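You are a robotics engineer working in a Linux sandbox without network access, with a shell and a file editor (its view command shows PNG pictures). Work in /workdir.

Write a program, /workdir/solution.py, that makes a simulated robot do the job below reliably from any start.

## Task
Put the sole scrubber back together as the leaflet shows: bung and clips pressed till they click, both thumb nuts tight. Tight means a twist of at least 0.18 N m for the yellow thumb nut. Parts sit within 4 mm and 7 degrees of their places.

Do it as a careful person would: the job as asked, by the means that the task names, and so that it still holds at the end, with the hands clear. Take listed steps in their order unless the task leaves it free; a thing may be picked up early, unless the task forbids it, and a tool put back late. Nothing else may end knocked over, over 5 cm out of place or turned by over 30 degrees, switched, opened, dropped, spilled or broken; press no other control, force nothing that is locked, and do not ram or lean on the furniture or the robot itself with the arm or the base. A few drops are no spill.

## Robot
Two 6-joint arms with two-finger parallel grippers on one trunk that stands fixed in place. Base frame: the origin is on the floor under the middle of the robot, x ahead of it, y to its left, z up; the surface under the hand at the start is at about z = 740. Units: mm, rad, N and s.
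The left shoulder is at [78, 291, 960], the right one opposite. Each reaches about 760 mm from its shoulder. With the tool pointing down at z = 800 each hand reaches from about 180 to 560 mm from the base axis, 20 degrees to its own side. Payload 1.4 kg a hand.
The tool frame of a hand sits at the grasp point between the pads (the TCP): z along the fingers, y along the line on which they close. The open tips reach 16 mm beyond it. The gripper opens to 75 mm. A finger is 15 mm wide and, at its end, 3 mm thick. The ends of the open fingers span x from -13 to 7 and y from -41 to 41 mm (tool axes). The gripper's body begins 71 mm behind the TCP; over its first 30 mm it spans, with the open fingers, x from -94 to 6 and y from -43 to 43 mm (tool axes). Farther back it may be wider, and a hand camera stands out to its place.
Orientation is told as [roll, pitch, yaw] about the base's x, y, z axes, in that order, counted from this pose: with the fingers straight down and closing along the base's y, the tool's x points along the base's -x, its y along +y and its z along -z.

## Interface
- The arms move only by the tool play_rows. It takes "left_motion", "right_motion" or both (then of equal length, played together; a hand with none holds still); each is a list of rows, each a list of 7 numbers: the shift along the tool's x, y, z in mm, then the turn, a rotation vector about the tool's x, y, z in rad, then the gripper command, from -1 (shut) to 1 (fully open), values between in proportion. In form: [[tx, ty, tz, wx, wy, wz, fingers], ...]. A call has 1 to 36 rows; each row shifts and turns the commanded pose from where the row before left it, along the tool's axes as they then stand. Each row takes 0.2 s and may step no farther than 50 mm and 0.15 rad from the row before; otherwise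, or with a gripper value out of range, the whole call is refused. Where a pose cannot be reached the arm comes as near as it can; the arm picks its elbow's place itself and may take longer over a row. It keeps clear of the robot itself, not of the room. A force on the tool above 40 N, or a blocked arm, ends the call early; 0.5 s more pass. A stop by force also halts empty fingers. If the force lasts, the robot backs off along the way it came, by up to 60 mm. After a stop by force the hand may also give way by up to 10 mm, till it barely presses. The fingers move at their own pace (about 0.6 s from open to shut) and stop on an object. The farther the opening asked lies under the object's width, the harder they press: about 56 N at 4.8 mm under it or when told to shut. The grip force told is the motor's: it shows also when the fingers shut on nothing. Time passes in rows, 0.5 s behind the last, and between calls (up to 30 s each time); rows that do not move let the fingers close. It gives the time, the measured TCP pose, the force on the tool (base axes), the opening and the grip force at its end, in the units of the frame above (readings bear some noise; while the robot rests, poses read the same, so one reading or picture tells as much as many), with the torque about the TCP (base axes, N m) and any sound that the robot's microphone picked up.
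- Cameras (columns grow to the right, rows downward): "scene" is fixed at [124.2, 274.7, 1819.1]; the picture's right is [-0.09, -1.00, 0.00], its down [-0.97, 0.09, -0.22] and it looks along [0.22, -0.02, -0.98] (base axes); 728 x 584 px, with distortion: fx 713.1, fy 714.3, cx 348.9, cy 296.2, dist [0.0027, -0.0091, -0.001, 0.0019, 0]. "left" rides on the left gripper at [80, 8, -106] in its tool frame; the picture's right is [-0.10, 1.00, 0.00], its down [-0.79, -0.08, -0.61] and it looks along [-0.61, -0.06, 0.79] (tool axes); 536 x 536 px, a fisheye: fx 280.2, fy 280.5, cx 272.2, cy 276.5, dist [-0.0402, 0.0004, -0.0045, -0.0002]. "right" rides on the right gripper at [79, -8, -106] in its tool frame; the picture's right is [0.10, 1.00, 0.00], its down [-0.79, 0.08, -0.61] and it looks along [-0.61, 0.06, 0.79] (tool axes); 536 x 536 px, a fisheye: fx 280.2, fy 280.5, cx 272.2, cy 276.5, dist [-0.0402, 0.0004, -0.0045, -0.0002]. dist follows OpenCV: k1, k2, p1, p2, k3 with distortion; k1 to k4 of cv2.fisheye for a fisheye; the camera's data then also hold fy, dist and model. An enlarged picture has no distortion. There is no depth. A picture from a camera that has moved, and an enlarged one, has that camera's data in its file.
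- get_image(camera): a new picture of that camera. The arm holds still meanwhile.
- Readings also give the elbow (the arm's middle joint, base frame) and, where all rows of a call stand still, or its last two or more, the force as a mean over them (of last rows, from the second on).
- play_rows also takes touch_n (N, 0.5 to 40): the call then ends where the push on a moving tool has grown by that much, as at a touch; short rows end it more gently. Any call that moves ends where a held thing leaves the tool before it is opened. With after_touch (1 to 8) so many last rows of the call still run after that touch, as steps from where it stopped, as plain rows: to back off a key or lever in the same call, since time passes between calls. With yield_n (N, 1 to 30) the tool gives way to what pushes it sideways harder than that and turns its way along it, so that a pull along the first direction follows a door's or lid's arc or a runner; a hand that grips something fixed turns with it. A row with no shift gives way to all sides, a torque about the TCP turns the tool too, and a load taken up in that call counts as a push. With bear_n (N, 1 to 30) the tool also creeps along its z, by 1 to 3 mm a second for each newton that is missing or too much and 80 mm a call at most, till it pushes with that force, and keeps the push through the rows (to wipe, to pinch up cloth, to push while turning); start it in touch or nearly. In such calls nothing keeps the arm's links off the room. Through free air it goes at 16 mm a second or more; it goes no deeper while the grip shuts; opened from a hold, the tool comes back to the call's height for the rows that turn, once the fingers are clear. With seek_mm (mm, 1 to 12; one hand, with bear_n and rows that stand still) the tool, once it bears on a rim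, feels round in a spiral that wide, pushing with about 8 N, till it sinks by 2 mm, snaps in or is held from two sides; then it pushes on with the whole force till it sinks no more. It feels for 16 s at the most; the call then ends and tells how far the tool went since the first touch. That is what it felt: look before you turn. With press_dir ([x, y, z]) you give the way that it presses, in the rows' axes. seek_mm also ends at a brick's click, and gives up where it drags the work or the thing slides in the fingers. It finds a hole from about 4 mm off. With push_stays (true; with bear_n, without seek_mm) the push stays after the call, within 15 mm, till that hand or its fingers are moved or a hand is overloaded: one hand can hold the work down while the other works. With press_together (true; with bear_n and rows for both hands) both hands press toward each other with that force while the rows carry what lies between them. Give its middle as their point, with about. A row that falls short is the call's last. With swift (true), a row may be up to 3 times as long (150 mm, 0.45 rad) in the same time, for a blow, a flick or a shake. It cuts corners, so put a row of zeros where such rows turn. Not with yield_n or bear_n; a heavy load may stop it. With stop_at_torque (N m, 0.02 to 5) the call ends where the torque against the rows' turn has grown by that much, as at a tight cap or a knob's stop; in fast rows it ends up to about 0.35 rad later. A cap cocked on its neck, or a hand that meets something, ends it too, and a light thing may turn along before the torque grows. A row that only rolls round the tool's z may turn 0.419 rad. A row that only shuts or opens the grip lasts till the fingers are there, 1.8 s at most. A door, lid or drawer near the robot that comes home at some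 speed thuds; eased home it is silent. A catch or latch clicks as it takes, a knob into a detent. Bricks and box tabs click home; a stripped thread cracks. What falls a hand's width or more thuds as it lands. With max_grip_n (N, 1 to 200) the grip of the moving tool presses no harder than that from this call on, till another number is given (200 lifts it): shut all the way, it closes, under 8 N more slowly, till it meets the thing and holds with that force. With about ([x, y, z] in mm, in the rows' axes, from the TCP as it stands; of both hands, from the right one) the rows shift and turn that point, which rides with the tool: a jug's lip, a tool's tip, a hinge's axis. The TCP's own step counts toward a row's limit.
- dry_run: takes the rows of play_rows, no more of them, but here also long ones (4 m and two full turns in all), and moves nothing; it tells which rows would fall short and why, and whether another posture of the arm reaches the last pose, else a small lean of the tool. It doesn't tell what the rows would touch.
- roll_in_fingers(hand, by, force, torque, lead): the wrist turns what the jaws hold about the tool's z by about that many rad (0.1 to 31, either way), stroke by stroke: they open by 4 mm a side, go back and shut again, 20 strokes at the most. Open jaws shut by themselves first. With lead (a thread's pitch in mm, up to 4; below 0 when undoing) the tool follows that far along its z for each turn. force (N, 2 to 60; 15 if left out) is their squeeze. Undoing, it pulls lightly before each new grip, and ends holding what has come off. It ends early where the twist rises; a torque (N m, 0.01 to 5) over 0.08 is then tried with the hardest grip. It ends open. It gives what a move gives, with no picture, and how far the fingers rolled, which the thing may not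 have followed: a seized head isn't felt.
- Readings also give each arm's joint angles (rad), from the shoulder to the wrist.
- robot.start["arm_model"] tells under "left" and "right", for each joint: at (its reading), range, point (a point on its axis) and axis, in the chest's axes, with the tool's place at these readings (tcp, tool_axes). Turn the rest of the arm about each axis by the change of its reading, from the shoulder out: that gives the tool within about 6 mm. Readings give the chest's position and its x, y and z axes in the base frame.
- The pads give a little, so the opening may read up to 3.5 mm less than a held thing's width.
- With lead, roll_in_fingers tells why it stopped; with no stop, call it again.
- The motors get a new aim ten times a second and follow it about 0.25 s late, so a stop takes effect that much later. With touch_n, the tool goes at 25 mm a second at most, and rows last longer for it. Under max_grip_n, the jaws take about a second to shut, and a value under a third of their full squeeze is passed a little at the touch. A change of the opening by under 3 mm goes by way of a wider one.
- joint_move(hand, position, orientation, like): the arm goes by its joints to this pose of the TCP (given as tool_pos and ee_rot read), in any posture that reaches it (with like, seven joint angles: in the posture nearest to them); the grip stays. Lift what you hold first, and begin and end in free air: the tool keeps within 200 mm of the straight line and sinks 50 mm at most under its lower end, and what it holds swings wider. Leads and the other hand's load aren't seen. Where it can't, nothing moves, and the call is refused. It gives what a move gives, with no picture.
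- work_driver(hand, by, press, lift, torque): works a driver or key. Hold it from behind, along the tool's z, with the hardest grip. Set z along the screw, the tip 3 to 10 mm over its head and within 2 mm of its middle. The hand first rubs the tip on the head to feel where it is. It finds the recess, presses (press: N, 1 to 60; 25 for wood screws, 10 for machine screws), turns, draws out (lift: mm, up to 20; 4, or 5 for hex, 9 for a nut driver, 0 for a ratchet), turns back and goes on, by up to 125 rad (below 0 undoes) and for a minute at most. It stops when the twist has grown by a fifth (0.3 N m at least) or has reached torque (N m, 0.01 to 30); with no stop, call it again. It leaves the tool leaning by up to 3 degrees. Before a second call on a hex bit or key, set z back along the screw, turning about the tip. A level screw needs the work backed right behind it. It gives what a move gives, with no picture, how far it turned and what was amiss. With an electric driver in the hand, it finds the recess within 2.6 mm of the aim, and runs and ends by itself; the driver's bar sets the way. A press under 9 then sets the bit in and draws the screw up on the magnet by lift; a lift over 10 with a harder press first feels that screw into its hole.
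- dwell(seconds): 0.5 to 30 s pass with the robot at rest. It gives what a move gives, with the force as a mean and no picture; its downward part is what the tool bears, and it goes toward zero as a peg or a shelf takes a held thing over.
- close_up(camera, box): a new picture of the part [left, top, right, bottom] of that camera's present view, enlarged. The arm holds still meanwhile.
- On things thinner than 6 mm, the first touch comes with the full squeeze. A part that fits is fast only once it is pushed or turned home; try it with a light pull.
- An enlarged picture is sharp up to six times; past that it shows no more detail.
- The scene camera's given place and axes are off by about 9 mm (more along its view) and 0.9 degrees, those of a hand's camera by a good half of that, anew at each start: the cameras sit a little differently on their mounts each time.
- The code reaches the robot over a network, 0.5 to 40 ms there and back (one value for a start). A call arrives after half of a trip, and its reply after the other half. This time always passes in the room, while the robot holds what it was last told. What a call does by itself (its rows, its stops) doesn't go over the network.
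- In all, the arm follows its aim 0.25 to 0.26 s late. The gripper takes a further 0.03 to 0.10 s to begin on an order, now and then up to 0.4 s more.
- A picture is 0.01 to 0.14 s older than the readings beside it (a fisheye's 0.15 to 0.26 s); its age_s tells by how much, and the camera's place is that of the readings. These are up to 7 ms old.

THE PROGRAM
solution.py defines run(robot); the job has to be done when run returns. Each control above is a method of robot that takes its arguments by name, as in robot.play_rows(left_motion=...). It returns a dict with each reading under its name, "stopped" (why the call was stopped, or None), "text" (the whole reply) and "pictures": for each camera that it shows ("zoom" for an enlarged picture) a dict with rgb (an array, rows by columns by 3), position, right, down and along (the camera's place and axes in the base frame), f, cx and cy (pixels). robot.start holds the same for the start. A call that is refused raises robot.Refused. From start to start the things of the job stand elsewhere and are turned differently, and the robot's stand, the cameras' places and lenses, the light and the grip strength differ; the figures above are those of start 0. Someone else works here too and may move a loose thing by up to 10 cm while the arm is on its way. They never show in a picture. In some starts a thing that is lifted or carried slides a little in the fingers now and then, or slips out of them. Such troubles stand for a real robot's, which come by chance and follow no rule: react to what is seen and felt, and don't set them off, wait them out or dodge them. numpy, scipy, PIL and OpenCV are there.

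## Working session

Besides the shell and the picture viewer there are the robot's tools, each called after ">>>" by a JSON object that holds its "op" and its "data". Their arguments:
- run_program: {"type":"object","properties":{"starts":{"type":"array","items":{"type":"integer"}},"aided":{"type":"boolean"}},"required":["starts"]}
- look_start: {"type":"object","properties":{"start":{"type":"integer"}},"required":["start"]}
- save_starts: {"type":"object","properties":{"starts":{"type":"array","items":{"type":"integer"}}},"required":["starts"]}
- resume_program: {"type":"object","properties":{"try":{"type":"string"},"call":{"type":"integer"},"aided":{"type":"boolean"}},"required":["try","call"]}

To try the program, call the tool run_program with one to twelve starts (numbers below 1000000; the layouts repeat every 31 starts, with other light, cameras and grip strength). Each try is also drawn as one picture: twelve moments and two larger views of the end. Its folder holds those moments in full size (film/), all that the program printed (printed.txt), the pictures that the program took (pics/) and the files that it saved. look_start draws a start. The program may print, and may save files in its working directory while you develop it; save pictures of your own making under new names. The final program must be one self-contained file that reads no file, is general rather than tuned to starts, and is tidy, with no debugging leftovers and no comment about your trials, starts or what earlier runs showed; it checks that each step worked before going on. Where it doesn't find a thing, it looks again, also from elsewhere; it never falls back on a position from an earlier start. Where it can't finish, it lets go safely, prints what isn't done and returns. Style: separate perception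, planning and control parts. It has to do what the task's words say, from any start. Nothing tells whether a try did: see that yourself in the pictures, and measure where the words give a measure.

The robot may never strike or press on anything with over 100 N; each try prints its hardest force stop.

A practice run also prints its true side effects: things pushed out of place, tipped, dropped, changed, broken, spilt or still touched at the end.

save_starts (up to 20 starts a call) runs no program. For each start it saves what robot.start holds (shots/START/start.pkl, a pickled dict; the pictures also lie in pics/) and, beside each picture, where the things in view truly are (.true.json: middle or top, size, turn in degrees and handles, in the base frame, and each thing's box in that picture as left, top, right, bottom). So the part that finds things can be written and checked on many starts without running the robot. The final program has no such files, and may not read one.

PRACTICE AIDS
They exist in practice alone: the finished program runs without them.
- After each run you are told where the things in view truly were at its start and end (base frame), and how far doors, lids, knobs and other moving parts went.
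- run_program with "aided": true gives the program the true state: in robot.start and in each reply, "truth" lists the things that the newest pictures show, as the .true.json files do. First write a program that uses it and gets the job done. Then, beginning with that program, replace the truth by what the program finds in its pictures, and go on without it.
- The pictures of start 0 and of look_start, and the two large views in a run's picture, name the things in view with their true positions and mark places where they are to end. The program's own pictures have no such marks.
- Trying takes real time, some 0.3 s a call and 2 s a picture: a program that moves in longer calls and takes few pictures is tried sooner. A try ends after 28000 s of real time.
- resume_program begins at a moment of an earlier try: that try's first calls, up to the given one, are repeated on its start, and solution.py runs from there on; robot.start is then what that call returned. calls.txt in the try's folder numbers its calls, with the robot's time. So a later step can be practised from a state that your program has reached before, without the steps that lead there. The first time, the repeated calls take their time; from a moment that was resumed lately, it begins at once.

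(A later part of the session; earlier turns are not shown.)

```bash
cd /workdir && cat src/r_control.py src/s_survey.py
```

```text
# =============================================================================
# Control: arms and cameras
# =============================================================================

STIFFNESS = vec(80, 80, 80, 11, 11, 11)
FRICTION = np.radians([0.45, 0.85, 0.6, 0.5, 0.52, 0.45])
BACKLASH = np.radians([0.14, 0.04, 0, 0, 0.07, 0.05])
STICKING = np.radians([0.06, 0.15, 0.15, 0.05, 0.05, 0.1])
ROWS_PER_CALL = 36
NO_LOAD = np.zeros(6)


class Stopped(Exception):
    """The robot ended an arm's move early."""

    def __init__(self, arm, why):
        super().__init__(why)
        self.arm = arm


class Arm:
    """One soft arm. Its commands lead the joints by what friction and any wanted push take."""

    def __init__(self, robot, hand, calibration, both):
        self.robot, self.hand, self.calibration, self.both = robot, hand, calibration, both
        self.kinematics = calibration.arms[hand]
        self.joints = self.kinematics.joints_of(read_pose(robot.start, hand))
        self.anchor(read_pose(robot.start, hand))
        self.friction = FRICTION
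        self.opening = self.asked = robot.start[hand + "_opening"]
        self.sounds, self.twist = [], 0.0

    def anchor(self, command):
        """Drops the present aim, and takes note of the pose that the robot is now commanded to."""
        self.command, self.aim, self.sense = command, self.joints, np.zeros(6)
        self.bend = self.kinematics.joints_of(command) - self.joints

    @property
    def tool(self):
        return self.calibration.tool(self.hand, self.joints)

    def joints_for(self, tools):
        return self.calibration.solve(self.hand, tools)[0]

    def slopes(self, joints, point):
        """How a point of the tool (mm) and the tool's turn (rad) change with each joint."""
        tool = self.calibration.tool(self.hand, joints)
        others = [self.calibration.tool(self.hand, joints + step) for step in np.eye(6) * 1e-4]
        return np.array([[*(other(point) - tool(point)), *rotvec_of(other.R @ tool.R.T)] for other in others]).T / 1e-4

    def bend_for(self, point, force):
        """How far the command must lead the joints for a point of the tool to exert a force."""
        return self.slopes(self.joints, point)[:3].T @ force / 1000 / STIFFNESS

    def row_to(self, joints):
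        """The rows that bring the command to some joint angles."""
        start, goal = self.command, self.kinematics.tool_at(np.clip(joints, *(self.kinematics.limits + (0.004, -0.004)).T))
        distance, angle = start.gap(goal)
        count = max(math.ceil(distance / 49), math.ceil(angle / 0.147), 1)
        rows = []
        for share in np.arange(1, count + 1) / count:
            pose = start.toward(goal, share)
            step, self.command = self.command.inv() @ pose, pose
            rows.append([*map(float, step.p), *map(float, rotvec_of(step.R)), self.fingers()])
        return rows

    def fingers(self):
        return float(np.clip(2 * self.asked / WIDE_OPEN - 1, -1, 1))

    def still(self, count):
        return [[0.0] * 6 + [self.fingers()]] * count

    def rows_along(self, path, bend=NO_LOAD):
        """The rows that take the joints through a path, while the bend changes evenly to a new one."""
        rows = []
        for joints, share in zip(path, np.arange(1, len(path) + 1) / len(path)):
            self.sense = np.clip(self.sense + (joints - self.aim) / 0.0004, -1, 1)
            self.aim = joints
            rows += self.row_to(joints + self.sense * self.friction + self.bend + share * (bend - self.bend))
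        self.bend = bend
        return rows

    def play(self, rows, **options):
        """Plays some rows as far as the robot can follow them, and raises Stopped unless that is to their end."""
        for first in range(0, len(rows), ROWS_PER_CALL):
            wanted = rows[first:first + ROWS_PER_CALL]
            count = self.rows_in_reach(wanted)
            reply = self.robot.play_rows(**{self.hand + "_motion": wanted[:count] or self.still(1)}, **options)
            self.take_in(reply)
            if reply["stopped"]:
                for arm in self.both.values():
                    arm.anchor(read_pose(reply, arm.hand))
                raise Stopped(self, reply["stopped"])
            if count < len(wanted):
                for row in rows[first + count:][::-1]:
                    self.command = self.command @ Pose(turn(row[3:6]), row[:3]).inv()
                self.anchor(self.command)
                raise Stopped(self, "a pose was out of reach")

    def rows_in_reach(self, rows):
        if not np.any(np.array(rows)[:, :6]):
            return len(rows)
        short = re.search(r"fall short: row (\d+)", self.robot.dry_run(**{self.hand + "_motion": rows})["text"])
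        return int(short[1]) - 1 if short else len(rows)

    def take_in(self, reply):
        read = self.kinematics.joints_of(read_pose(reply, self.hand))
        before, self.joints = self.joints, np.clip(self.joints, read - BACKLASH, read + BACKLASH)
        self.calibration.moved(self.hand, np.abs(self.joints - before))
        self.opening = reply[self.hand + "_opening"]
        self.twist = reply[self.hand + "_moment"][2]
        self.sounds += re.findall(r"[a-z]+", str(reply.get("heard") or ""))
        self.reply = reply  #DEV

    def latched(self):
        """Whether a catch was heard to take, and not to let go since."""
        return [sound for sound in self.sounds if sound in ("snap", "pop")][-1:] == ["snap"]

    def swing(self, way, pace=40.0):
        """Goes through free air by way of some joint angles, at up to `pace` mm a row."""
        way = np.array([self.aim, *way])
        marks = np.cumsum([0, *map(joint_gap, way, way[1:])])
        ramp = np.arange(1, 200)
        count = next(n for n in ramp if np.minimum(np.minimum(ramp[:n], ramp[:n][::-1]) / 3, 1).sum() * pace >= marks[-1])
        steps = np.minimum(np.minimum(ramp[:count], ramp[:count][::-1]) / 3, 1)
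        along = np.cumsum(steps) / steps.sum() * marks[-1]
        self.go_freely(np.stack([np.interp(along, marks, column) for column in way.T], 1))

    def glide(self, tools, pace=10.0):
        """Goes through free air along straight lines between tool poses."""
        self.go_freely(self.line(tools, pace))

    def line(self, tools, pace):
        """Joint angles along straight lines from the present aim through some tool poses."""
        poses = [self.calibration.tool(self.hand, self.aim)]
        for tool in tools:
            start = poses[-1]
            distance, angle = start.gap(tool)
            count = max(math.ceil((distance + 150 * angle) / pace), 1)
            poses += [start.toward(tool, share) for share in np.arange(1, count + 1) / count]
        return self.joints_for(poses[1:])

    def go_freely(self, path, wait=0):
        """Follows a path without touching anything, and learns of the joints' friction and the command's drift."""
        driven = np.abs(path[-1] - self.aim) > 1e-4
        self.play(self.still(wait) + self.rows_along(path) + self.still(1))
        short = np.clip(self.aim - self.joints, -0.025, 0.025) * driven * (np.abs(self.sense) > 0.5)
        self.friction = np.clip(self.friction + 0.2 * short * self.sense, 0.4 * FRICTION, 1.8 * FRICTION)
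        self.command = self.kinematics.tool_at(self.kinematics.joints_of(self.command) - 0.38 * short)

    def settle(self, tool, point, within, tries=5, radius=50):
        """Brings a point of the tool, with all in a radius, to a pose; leaves sticky joints alone where it can."""
        weights = vec(1, 1, 0.4, 50, 50, radius)
        for _ in range(tries):
            now = self.tool
            miss = np.concatenate([tool(point) - now(point), rotvec_of(tool.R @ now.R.T)]) * weights
            if np.linalg.norm(miss) < within:
                return
            slopes = self.slopes(self.joints, point) * weights[:, None]
            free = np.abs(np.linalg.lstsq(slopes, miss, rcond=1e-3)[0]) > STICKING
            free[3:5] = True
            step = np.zeros(6)
            step[free] = np.linalg.lstsq(slopes[:, free], miss, rcond=1e-3)[0]
            self.aim = self.joints
            self.sense[~free] = 0
            self.go_freely([self.joints + step])

    def feel_along(self, tools, pace):
        """Aims along straight lines between tool poses, and gives way to whatever it meets."""
        self.play(self.rows_along(self.line(tools, pace)) + self.still(1))

    def push(self, tools, point, force):
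        """Aims along straight lines between tool poses while building up a force at a point of the tool."""
        path = self.line(tools, 5)
        bend = self.bend_for(point, force)
        count = math.ceil(joint_gap(bend, self.bend) / 12)
        path = np.vstack([path, np.repeat(path[-1:], max(count - len(path), 0), axis=0)])
        self.play(self.rows_along(path, bend) + self.still(1))

    def relax(self, bend=NO_LOAD):
        """Takes the strain out of the arm where it stands, all but some bend."""
        self.anchor(self.command)
        self.play(self.rows_along([self.joints] * math.ceil(joint_gap(self.bend, bend) / 15 + 0.01), bend) + self.still(1))

    def wind(self, path, force, torque):
        """Shuts the fingers lightly and follows a path; tells whether it got to the end without meeting a torque."""
        self.asked = 0
        try:
            self.play(self.still(1) + self.rows_along(path) + self.still(1), max_grip_n=force, stop_at_torque=torque)
        except Stopped as stop:
            if not re.search("torque|left the tool", str(stop)):
                raise
            return False
        return True

    def grip(self, opening, force=200):
        self.asked = opening
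        self.play(self.still(2), max_grip_n=force)


class Eyes:
    """Takes the cameras' pictures."""

    def __init__(self, robot, calibration):
        self.robot, self.calibration = robot, calibration

    def capture(self, arm, picture=None):
        picture = picture or self.robot.get_image(camera=arm.hand)["pictures"][arm.hand]
        return Capture(arm.hand, arm.joints, arm.opening, picture, white_of(picture["rgb"]))

    def close_up(self, capture, points, margin):
        """An enlarged part of a capture that shows some points."""
        view = self.calibration.shot(capture).view
        pixels = view.project(points)
        half = np.clip(np.ptp(pixels, axis=0).max() / 2 + margin, view.size[0] / 12, view.size[0] / 2)
        middle = np.clip((pixels.min(axis=0) + pixels.max(axis=0)) / 2, half, np.subtract(view.size, half))
        box = [float(value) for value in (*(middle - half), *(middle + half))]
        picture = self.robot.close_up(camera=capture.hand, box=box)["pictures"]["zoom"]
        zoom = View(picture)
        probes = grid(*(np.arange(8, size - 8, 8) for size in zoom.size))
        wide = view.pixels_of(zoom.rays_of(probes))
        ratio = [sample(zoom.rgb[..., k], probes).mean() / sample(view.rgb[..., k], wide).mean() for k in range(3)]
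        return Capture(capture.hand, capture.joints, capture.opening, picture, capture.white * np.float32(ratio))

    def overview(self, picture=None):
        picture = picture or self.robot.get_image(camera="scene")["pictures"]["scene"]
        view = View(picture)
        view.pose = self.calibration.stand() @ view.pose
        return Shot(view, white_of(view.rgb), [(TRUNK, self.calibration.stand())])


# =============================================================================
# Control: moving about and looking round
# =============================================================================

SIGHTS = ((0, 0, -20), (-270, -40, TABLE), (270, -30, TABLE), (110, 150, TABLE), (0, -160, TABLE))
BLIND_SPOT = vec(0, 125, TABLE)


class Unfinished(Exception):
    """The job can't be carried on."""


class Station:
    """The robot at its table: its arms and eyes, and what it has learnt through them."""

    def __init__(self, robot):
        self.robot = robot
        self.calibration = Calibration(robot.start)
        self.world = World()
        self.eyes = Eyes(robot, self.calibration)
        self.arms = {}
        self.arms.update({hand: Arm(robot, hand, self.calibration, self.arms) for hand in HANDS})
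        self.parked = set()
        self.busy = self.held = self.goal = self.last_seen = None

    def planner(self, without=None):
        return Planner(self.calibration, self.world, without)

    @contextlib.contextmanager
    def guarded(self):
        """Ends a block where the robot stops, and gets the hand clear."""
        try:
            yield
        except Stopped as stop:
            self.world.in_vain.append(stop.arm.tool)
            with contextlib.suppress(Stopped):
                self.recover(stop.arm)

    def recover(self, arm):
        """Lifts a hand after a stop, and notes it if its part has slipped out."""
        note("RECOVER", arm.hand, arm.opening, arm.tool.p)  #DEV
        if self.held:
            arm.grip(0)
        if self.held and arm.opening < 0.5 * self.held.width:
            self.last_seen, self.held = arm.tool(self.held.grip.p), None
        if not self.held:
            arm.grip(min(arm.opening + 2 * RELEASE_GAP, WIDE_OPEN))
        arm.glide([arm.tool.shifted(UP * np.clip(STUD_TOP + 30 - arm.tool.p[2], 0, 40))])

    def travel(self, arm, tool, load=None, opening=None):
        """Takes a hand to a pose by a clear way, once the other one is out of it."""
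        arm.asked = opening or arm.asked
        for other in self.arms.values():
            if other is not arm:
                self.park(other)
        self.parked.discard(arm.hand)
        self.busy = arm
        self.swing_to(arm, tool, load)

    def swing_to(self, arm, tool, load=None):
        way, room = self.planner().route(arm.hand, arm.aim, arm.joints_for([tool])[0], arm.asked, load)
        note("route", arm.hand, len(way), round(room, 2))  #DEV
        arm.swing(way[1:])

    def park(self, arm):
        if arm.hand not in self.parked:
            self.swing_to(arm, self.planner().parking(arm.hand))
            self.parked.add(arm.hand)

    def look(self, arm, screens=()):
        """A new capture, after the calibration has learnt from it."""
        capture = self.eyes.capture(arm)
        self.sight_scrubber(capture, screens)
        return capture

    def zoom(self, capture, points):
        return self.calibration.shot(self.eyes.close_up(capture, points, 20))

    def sight_scrubber(self, capture, screens=()):
        shot = self.calibration.shot(capture).behind([*self.world.assembled(), *screens])
        fit = fit_scrubber(shot, self.calibration.doubt(capture))
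        used = fit.share > 0.6 and fit.amount > (15 if fit.share > 0.8 else 40) and self.calibration.observe(capture, fit)
        show_scrubber(self, capture, shot, fit, used)  #DEV
        return used

    def overview(self):
        """The scene camera's shot, set right by the scrubber where it shows that."""
        shot = self.eyes.overview()
        fit = fit_scrubber(shot.behind(self.world.assembled()), 0.025, 0.01)
        note("overview", round(fit.share, 2), round(fit.amount), fit.pose.twist)  #DEV
        if fit.share > 0.5:
            shot.view.pose = fit.pose.inv() @ shot.view.pose
        return shot

    def locate_scrubber(self):
        """Finds the scrubber roughly, turning the arms aside for another look if need be. Gives the hands' captures."""
        captures = [self.eyes.capture(arm, self.robot.start["pictures"][hand]) for hand, arm in self.arms.items()]
        shots = [self.eyes.overview(self.robot.start["pictures"]["scene"]), *map(self.calibration.shot, captures)]
        for bearing in (0.3, -0.3, 0.8, None):
            pose, score = max(map(find_scrubber, shots), key=score_of)
            note("scrubber", pose.p, round(math.degrees(pose.yaw)), round(score, 2))  #DEV
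            if score > 0.68:
                self.calibration.set_scrubber(pose)
                return captures
            if bearing is None:
                raise Unfinished("the scrubber was not found")
            for arm in self.arms.values():
                foot, yaw = arm.kinematics.foot, bearing * np.sign(arm.kinematics.foot[1])
                tool = tool_pose((*(foot + turn_z(yaw)[:, 0] * 290)[:2], 1050), yaw, 0.3)
                arm.swing([arm.kinematics.joints_of(tool)])
                captures.append(self.eyes.capture(arm))
            shots = [self.eyes.overview(), *map(self.calibration.shot, captures[-2:])]

    def survey(self):
        """Looks over the table with both hands, sets the calibration right and notes all things."""
        captures = self.locate_scrubber()
        planner = self.planner()
        for hand, arm in self.arms.items():
            for tool in filter(None, (planner.lookout(hand, vec(*sight)) for sight in SIGHTS)):
                with self.guarded():
                    self.travel(arm, tool)
                    captures.append(self.eyes.capture(arm))
            with self.guarded():
                self.park(arm)
            captures.append(self.eyes.capture(arm))
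            fingers = fit_fingers(self.calibration, [capture for capture in captures if capture.hand == hand])
            note("fingers", hand, round(fingers.share, 2), fingers.pose.twist)  #DEV
            if fingers.share > 0.6:
                self.calibration.set_camera(hand, fingers)
        unused = [capture for capture in sorted(captures, key=self.off_centre) if not self.sight_scrubber(capture)]
        if len(unused) == len(captures):
            raise Unfinished("the scrubber was not seen clearly")
        shots = [self.overview(), *map(self.calibration.shot, captures)]
        self.world.take_stock(shots)
        show_world(self, shots)  #DEV

    def look_from_above(self, place, earlier=(), thing=None):
        """Takes a hand, if possible the busy one, to where it looks down on a place and a thing; gives its pose or None."""
        planner, arms = self.planner(thing), sorted(self.arms.values(), key=lambda arm: arm is not self.busy)
        for sights, arm in itertools.product(([place], [place + 15 * UP], []), arms):
            tool = planner.lookout(arm.hand, place, earlier, sights)
            if tool:
                self.travel(arm, tool, opening=WIDE_OPEN)
                return tool
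        return None

    def search_for(self, kind, thorough):
        """Looks for things of a kind, first round where one was last seen, until none is lacking or else everywhere."""
        world, places, earlier = self.world, [BLIND_SPOT, *np.array(SIGHTS, float)], []
        if self.last_seen is not None:
            places = [self.last_seen + step for step in vec((0, 0, 0), (0, 0, 0), (90, 0, 0), (-90, 0, 0))] + places
        for count, place in enumerate(places):
            if count == 2:
                for arm in self.arms.values():
                    self.park(arm)
                world.take_in([self.overview().behind(world.screens())], kind)
            if not thorough and not world.lacks(kind):
                return
            tool = self.look_from_above(vec(*place[:2], world.level_at(place) + 8), earlier)
            if tool:
                earlier.append(tool)
                capture = self.look(self.busy)
                world.take_in([self.calibration.shot(capture).behind(world.screens())], kind)
                show_world(self, [self.calibration.shot(capture)], [kind])  #DEV

    def off_centre(self, capture):
        """The angle between the scrubber and the clearest part of a capture's view."""
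        camera, tool = (get(capture.hand, capture.joints) for get in (self.calibration.camera, self.calibration.tool))
        return math.acos(-unit(camera.p) @ tool.R @ CLEAR_SIGHT)
```

```bash
cd /workdir && cat src/t_handle.py src/u_nuts.py src/z_main.py
```

```text
# =============================================================================
# Control: taking and setting parts
# =============================================================================

TAPS_PER_LOOK = 4
LIGHT_PUSH = 3.0
CLIP_INSET, CLIP_OUTSET = 2.3, 2.5


def outward_of(kind, seat):
    """The way from a clip's seat to its end plate; no way for other parts."""
    return vec(np.sign(seat.p[0]) * (kind is CLIP), 0, 0)


class Handler(Station):
    """Takes parts from the table and sets them into their seats."""

    def study(self, arm, thing):
        """Looks closely at a loose thing; gives it as it lies now, or None if it is gone."""
        world, kind = self.world, thing.kind
        screens = world.screens() + world.bodies(thing)
        capture = self.look(arm)
        level = max(world.level_at(thing.middle), thing.pose(kind.corners)[:, 2].min() - 4)
        seen = identify([self.calibration.shot(capture).behind(screens)], kind, thing.middle, level, 14)
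        note("study", kind.name, round(seen.score, 2), seen.middle - thing.middle)  #DEV
        world.loose.remove(thing)
        if seen.score > 0.6:
            zoom = self.zoom(capture, seen.pose(kind.corners)).behind(screens)
            fit = fit_any_rest(zoom, kind, [seen.pose, thing.pose], level)
            show_part("rest", zoom, kind, fit, seen.pose)  #DEV
            if fit.share > 0.27:
                world.loose.append(Thing(kind, fit.pose, max(seen.score, 0.9)))
                return world.loose[-1]
        world.doubted.append(thing)
        self.last_seen = thing.middle
        world.take_in([self.calibration.shot(capture).behind(world.screens())], kind)
        return None

    def approach(self, thing, pick):
        """Takes a hand up to a thing and looks at it; gives the thing and the pick as they are now, or None for either."""
        arm, planner = self.arms[pick.held.hand], self.planner(thing)
        hidden = planner.in_sight(arm.hand, pick.start, thing.pose(thing.kind.skin)).mean() < 0.6
        if hidden:
            self.look_from_above(thing.middle, thing=thing)
        else:
            self.travel(arm, pick.start, opening=pick.opening)
        seen = self.study(self.busy, thing)
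        if seen is None or np.linalg.norm(seen.middle - thing.middle) > 20:
            return seen, None
        planned, pick = pick, self.planner(seen).pick_again(seen, pick)
        if pick and (hidden or pick.start.gap(planned.start)[1] > 0.3):
            self.travel(arm, pick.start, opening=pick.opening)
            self.look(arm)
        return seen, pick

    def take(self, thing, pick):
        """Picks a thing up; gives it as Held, or None if it wasn't where it was expected or wasn't caught."""
        thing, pick = self.approach(thing, pick)
        if not pick:
            return None
        arm, (near, far) = self.arms[pick.held.hand], pick.along(pick.way_in)
        arm.asked = pick.opening
        arm.glide([far, near])
        arm.settle(near, PAD, 1.2, tries=2)
        arm.glide([pick.tool], 5)
        arm.settle(pick.tool, PAD, 1.2, tries=2)
        note("at part", pick.tool.inv()(arm.tool.p), np.degrees(pick.tool.gap(arm.tool)[1]).round(2))  #DEV
        grip = arm.tool.inv() @ pick.tool @ pick.held.grip
        if pick.tool.gap(arm.tool)[0] < 4:
            arm.grip(0)
            note("gripped", arm.opening, "of", pick.held.width, pick.tool.inv()(arm.tool.p), arm.reply[arm.hand + "_grasp_force"])  #DEV
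        if not -5 < arm.opening - pick.held.width < 2:
            self.world.in_vain.append(pick.tool)
            arm.grip(pick.opening)
            arm.relax()
            arm.glide([near, far])
            return None
        self.world.loose.remove(thing)
        self.held = dataclasses.replace(pick.held, grip=grip.shifted((0, -grip(thing.kind.middle)[1], 0)))
        arm.relax()
        arm.glide(pick.along(pick.way_out))
        return self.held

    def inspect(self, held):
        """Looks at the scrubber and at the held part, and tells how far that part lay from where it was thought to."""
        arm, kind = self.arms[held.hand], held.kind
        capture = self.look(arm, [(kind.body, arm.tool @ held.grip)])
        expected = arm.tool @ held.grip
        zoom = self.zoom(capture, expected(kind.corners)).behind(self.world.screens())
        fit = fit_held(zoom, kind, arm.tool, held.grip)
        show_part("held", zoom, kind, fit, expected, [(SCRUBBER_BODY + [drum(7.4, (-53, -52), centre=(0, WELL_Y))], Pose())])  #DEV
        if fit.share < 0.2:
            return 0.0
        held.grip = arm.tool.inv() @ fit.pose
        distance, angle = kind.gap(expected, fit.pose)
        return distance + 100 * angle

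    def bring(self, held, seat):
        """Carries a part over a seat and sees how it lies; gives the seat as it is best turned for that, or None."""
        arm, kind, hover = self.arms[held.hand], held.kind, None
        for _ in range(3):
            turned, cost = self.planner().best_place(held, seat, hover)
            if cost == np.inf:
                return None
            hover = held.tool_for(turned, hover_height(kind, seat))
            self.travel(arm, hover, held.grip(kind.skin))
            if self.inspect(held) < 12:
                return turned
        return None

    def offset(self, held, seat):
        return self.arms[held.hand].tool(held.grip.p) - seat.p

    def enter_upright(self, held, aim):
        """Lines a held part up just over its opening and lets it a little way in."""
        arm, kind = self.arms[held.hand], held.kind
        arm.glide([held.tool_for(aim, kind.entry + 7)], 8)
        arm.settle(held.tool_for(aim, kind.entry + 3.5), held.grip.p, 0.6, 3, max(kind.shape.size / 2, 50))
        state(self, arm, held, aim, "settled")  #DEV
        arm.feel_along([held.tool_for(aim, min(kind.entry - 8, kind.inside - 4))], 2.5)

    def enter_by_corner(self, held, aim):
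        """Dips a corner of a close-fitting plate into its opening, slides it against both walls and levels it there."""
        arm, mouth, half = self.arms[held.hand], aim.shifted(UP * held.kind.entry), held.kind.corners.max(axis=0) * (1, 1, 0)
        ways = []
        for side in grid((-1, 1), (-1, 1), [0]):
            leaning = mouth.turned(np.cross(UP, side * 4 / (half + UP)), mouth.p + side * half)
            poses = [leaning.shifted(side * along + UP * z) for along, z in ((-2.5, 9), (-2.5, 4), (-2.5, -4), (6, -4))]
            ways.append([held.tool_for(pose) for pose in (*poses, mouth.shifted(side * 6 - UP * 12))])
        over, near, *inward = ways[self.planner().costs(arm.hand, ways, held.width).argmin()]
        arm.glide([over], 8)
        arm.settle(near, held.grip.p, 0.7, 3, 100)
        state(self, arm, held, aim, "settled")  #DEV
        arm.feel_along(inward, 3)

    def press_home(self, held, seat):
        """Presses a part that is in its opening down, a clip along its end plate, and tells whether it went home."""
        arm, kind, outward = self.arms[held.hand], held.kind, outward_of(held.kind, seat)
        aim = seat.shifted(CLIP_OUTSET * outward)
        way = [held.tool_for(aim, self.offset(held, seat)[2])] if outward.any() else []
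        arm.sounds.clear()
        with contextlib.suppress(Stopped):
            for force in (LIGHT_PUSH, *kind.forces):
                arm.push([*way, held.tool_for(aim)], held.grip.p, 1.5 * outward - force * UP)
                state(self, arm, held, seat, f"pressed {force:.0f}")  #DEV
                way, height = [], self.offset(held, seat)[2]
                if (arm.latched() if kind.clicks else height < 3) or (force > 20 and height > 3):
                    break
        return arm.latched() if kind.clicks else self.offset(held, seat)[2] < min(kind.inside, 12)

    def set_in(self, held, seat, landings):
        """Feels for a seat's opening and takes a part home; notes where it landed in vain, and tells whether it is home."""
        arm, kind = self.arms[held.hand], held.kind
        middle, drift = seat.shifted(-CLIP_INSET * outward_of(kind, seat)), np.zeros(3)
        for _ in range(TAPS_PER_LOOK):
            aim = middle.shifted(next_tap(kind, landings) - drift)
            (self.enter_by_corner if kind is SIEVE else self.enter_upright)(held, aim)
            state(self, arm, held, seat, "entered")  #DEV
            landing = self.offset(held, middle)
            if landing[2] < kind.inside and self.press_home(held, seat):
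                return True
            if kind is not SIEVE:
                drift = (drift + np.clip(landing + middle.p - aim.p, -2, 2) * (1, 1, 0)) / 2
            landings.append(aim.p - middle.p if kind is SIEVE else landing)
            arm.relax()
            arm.feel_along([arm.tool.shifted(UP * (kind.entry + 8 - self.offset(held, seat)[2]))], 6)
            if landing[2] < kind.inside < kind.entry:
                break
        arm.glide([held.tool_for(seat, hover_height(kind, seat))])
        return False

    def let_go(self, held, rise):
        arm = self.arms[held.hand]
        arm.relax(arm.bend_for(held.grip.p, -LIGHT_PUSH * UP * held.kind.clicks))
        arm.grip(min(held.width + 2 * RELEASE_GAP, WIDE_OPEN))
        self.held = None
        arm.glide([arm.tool.shifted(UP * rise)])

    def stopover_for(self, held):
        return self.planner().best_stopover([(0.0, held)], self.world.free_seats(held.kind))[2]

    def set_down(self, held, pose):
        """Sets a held part down on the table, in another pose if it turns out to lie differently in the fingers."""
        arm, kind = self.arms[held.hand], held.kind
        self.travel(arm, held.tool_for(pose, STOPOVER_HEIGHT), held.grip(kind.skin))
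        if self.inspect(held) > 12:
            pose = self.stopover_for(held) or pose
            self.travel(arm, held.tool_for(pose, STOPOVER_HEIGHT), held.grip(kind.skin))
            self.inspect(held)
        arm.glide([held.tool_for(pose, 10)])
        arm.settle(held.tool_for(pose, 6), held.grip.p, 1.5, tries=2)
        arm.feel_along([held.tool_for(pose, -5)], 2.5)
        state(self, arm, held, pose, "set down")  #DEV
        self.world.loose.append(Thing(kind, pose, 1.0))
        self.let_go(held, STOPOVER_HEIGHT + 10)

    def view_seated(self, arm, kind, seat):
        """A fit of a part that should sit in a seat, from where the hand stands."""
        capture = self.look(arm, [(kind.body, seat)])
        others = [(solids, pose) for solids, pose in self.world.screens() if solids is not kind.body]
        zoom = self.zoom(capture, seat(kind.corners)).behind(others)
        fit = fit_seated(zoom, kind, seat)
        show_part("done", zoom, kind, fit, seat)  #DEV
        tell_truth(self, kind)  #DEV
        return fit


# =============================================================================
# Control: thumb nuts
# =============================================================================

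THREAD_PITCH = 1.15
RUNNING_GRIP, RUNNING_TORQUE = 22, 0.13
TIGHT_TWIST, TWIST_STEP, TWIST_STEPS = 0.42, math.radians(4), 9
MOST_TURNS = 9


class Fitter(Handler):
    """Runs the thumb nuts down their studs, by strokes about the vertical, and twists them tight."""

    def tighten(self, seat):
        """Tells whether it got the nut on a seat down and tight; counts a nut that isn't there as lost."""
        home = seat.shifted(-THREAD_LENGTH * UP)
        cost, hand, stroke = self.planner().best_stroke(home)
        if hand is None:
            raise Unfinished("no hand has room to turn the thumb nut")
        note("STROKES", hand, len(stroke), round(cost, 1), "tilt", 180 - np.degrees(stroke[0].lean).round())  #DEV
        arm = self.arms[hand]
        self.travel(arm, backed_off(stroke[0]).shifted(UP * THREAD_LENGTH), opening=STROKE_OPENING)
        fit = self.view_seated(arm, NUT, home.toward(seat, 0.5))
        checkpoint("nut", self, seat)  #DEV
        height = np.clip(fit.pose.p[2] - home.p[2] - 2, 0, 5) if fit.share > 0.4 else 3.0
        arm.glide([stroke[0].shifted(UP * height)], 5)
        tight = self.run_down(arm, stroke, height)
        arm.relax()
        lost = arm.opening < 10
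        arm.grip(STROKE_OPENING)
        arm.glide([backed_off(arm.tool)], 8)
        fit = self.view_seated(arm, NUT, home)
        if lost and fit.share < 0.4:
            self.world.seated.pop()
            self.last_seen = seat.p
        return tight and not (fit.share > 0.6 and NUT.gap(home, fit.pose)[0] > 4)

    def run_down(self, arm, stroke, height):
        """Turns a nut from some height over its home until it is tight, and tells whether it got so."""
        angle, free_twists = STROKE_STEP * (len(stroke) - 1), [0.08]
        for _ in range(math.ceil(MOST_TURNS * 2 * math.pi / angle)):
            tools = [tool.shifted(UP * height) for tool in stroke]
            self.open_and_return(arm, tools)
            ran = arm.wind(arm.joints_for(tools[1:]), RUNNING_GRIP, RUNNING_TORQUE)
            log_stroke(self, arm, tools[-1], "ran" if ran else "STUCK")  #DEV
            height = max(height - THREAD_PITCH * tools[0].gap(arm.tool)[1] / (2 * math.pi), 0)
            if ran and arm.opening < 10:
                return False
            if ran:
                free_twists.append(arm.twist)
                continue
            self.open_and_return(arm, tools)
            if self.twist_tight(arm, tools, max(np.median(free_twists), 0.08)):
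                return True
        return False

    def open_and_return(self, arm, tools):
        """Lets go of the nut and goes back to the first of a stroke's poses."""
        path = arm.joints_for(tools)
        arm.asked = STROKE_OPENING
        arm.go_freely(path[:max(np.abs(path - arm.joints).sum(axis=1).argmin(), 1)][::-1], wait=1)
        arm.settle(tools[0], PAD, 2.0, tries=2)
        log_stroke(self, arm, tools[0], "  back")  #DEV

    def twist_tight(self, arm, tools, free_twist):
        """Grips a nut hard and twists it step by step; tells whether it came to bear the torque that is wanted."""
        arm.grip(0)
        for count in range(1, min(TWIST_STEPS, int((len(tools) - 1) * STROKE_STEP / TWIST_STEP)) + 1):
            tool = tools[0].turned(-UP * count * TWIST_STEP, tools[0](PAD))
            arm.feel_along([tool], 4)
            lag = math.degrees(rotvec_of(arm.tool.R @ tool.R.T)[2])
            log_stroke(self, arm, tool, f"twist {count}")  #DEV
            if lag > 6 or lag > 2.5 and arm.twist - free_twist > TIGHT_TWIST:
                return True
        arm.relax()
        return False


# =============================================================================
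# The job
# =============================================================================

ATTEMPTS = 16
LOOKS_PER_GRIP = 3


class Job(Fitter):
    """Puts the parts in, one after the other, and copes with what goes wrong."""

    def mount(self, kind):
        """Gets one more part of a kind into its seat, and a nut tight."""
        world, done = self.world, len(self.world.seated)
        world.in_vain.clear()
        for _ in range(ATTEMPTS):
            with self.guarded():
                if len(world.seated) == done:
                    self.advance(kind)
                if len(world.seated) > done and (kind is not NUT or self.tighten(world.seated[-1][1])):
                    return
        raise Unfinished(f"the {kind.name} would not go into its place")

    def advance(self, kind):
        """Takes a part, unless one is held, and brings it to its seat or to a stopover."""
        if not self.held:
            thing, pick, self.goal = self.choose(kind)
            if not self.take(thing, pick):
                return
        if self.goal in kind.seats:
            self.fit_in(self.held, self.goal)
        else:
            self.set_down(self.held, self.goal)

    def choose(self, kind):
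        """The thing to take next, how to take it and where to; what lies on the scrubber comes first."""
        world, seats = self.world, self.world.free_seats(kind)
        for thorough in (False, True):
            if thorough or world.lacks(kind):
                self.search_for(kind, thorough)
            options = []
            for thing in world.candidates(kind)[:len(seats)]:
                cost, pick, goal = self.planner(thing).choose(thing, seats)
                note("PLAN", kind.name, thing.middle, "cost %.1f" % cost, pick and (pick.held.hand, 'askew' if pick.askew else round(math.degrees(pick.grasp.tilt)), pick.opening, pick.held.width), goal and goal.p)  #DEV
                cost += 20 * (world.level_at(thing.middle) <= BOARD_TOP) + 40 * (world.credit(thing) < 0.7)
                options += [(cost, thing, pick, goal)] if pick else []
            if options:
                return min(options, key=cost_of)[1:]
        raise Unfinished(f"no {kind.name} was found where a hand can take it")

    def fit_in(self, held, seat):
        """Sets a held part into a seat and lets it go; failing that, makes a place on the table its goal."""
        landings = []
        for _ in range(LOOKS_PER_GRIP):
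            grip, turned = held.grip, self.bring(held, seat)
            checkpoint("hover", self)  #DEV
            if turned is None:
                break
            if grip.gap(held.grip)[0] > 1.5:
                landings.clear()
            if self.set_in(held, turned, landings):
                self.world.seated.append((held.kind, seat))
                self.let_go(held, hover_height(held.kind, seat))
                self.confirm(self.arms[held.hand], held.kind, turned)
                return
        self.goal = self.stopover_for(held) or seat

    def confirm(self, arm, kind, seat):
        """Looks whether the part that was set in last sits right, and counts it as loose again if it doesn't."""
        sprung = kind.clicks and not arm.latched()
        fit = self.view_seated(arm, kind, seat)
        if fit.share < 0.25 and self.look_from_above(seat(kind.middle)):
            fit = self.view_seated(self.busy, kind, seat)
        distance, angle = kind.gap(seat, fit.pose)
        if sprung or fit.share > 0.45 and (distance > 4 or angle > math.radians(7)):
            self.world.seated.pop()
            self.world.loose.append(Thing(kind, fit.pose, 1.0))
        elif fit.share < 0.2 and not kind.clicks:
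            self.world.seated.pop()
            self.last_seen = seat.p

    def finish(self):
        """Sets down whatever is still held, and takes the hands clear."""
        for _ in range(3):
            with self.guarded():
                if self.held:
                    pose = self.stopover_for(self.held)
                    self.set_down(self.held, pose) if pose else self.let_go(self.held, 0)
                for arm in self.arms.values():
                    self.park(arm)
                return


def run(robot):
    job, remaining = Job(robot), [kind for kind in STEPS for _ in kind.seats]
    try:
        job.survey()
        while remaining:
            checkpoint("step", job, remaining)  #DEV
            job.mount(remaining[0])
            remaining.pop(0)
    except (Unfinished, Stopped, robot.Refused) as trouble:
        print(f"Stopped early: {trouble}. Not done: {', '.join(kind.name for kind in remaining)}.")
    job.finish()
```

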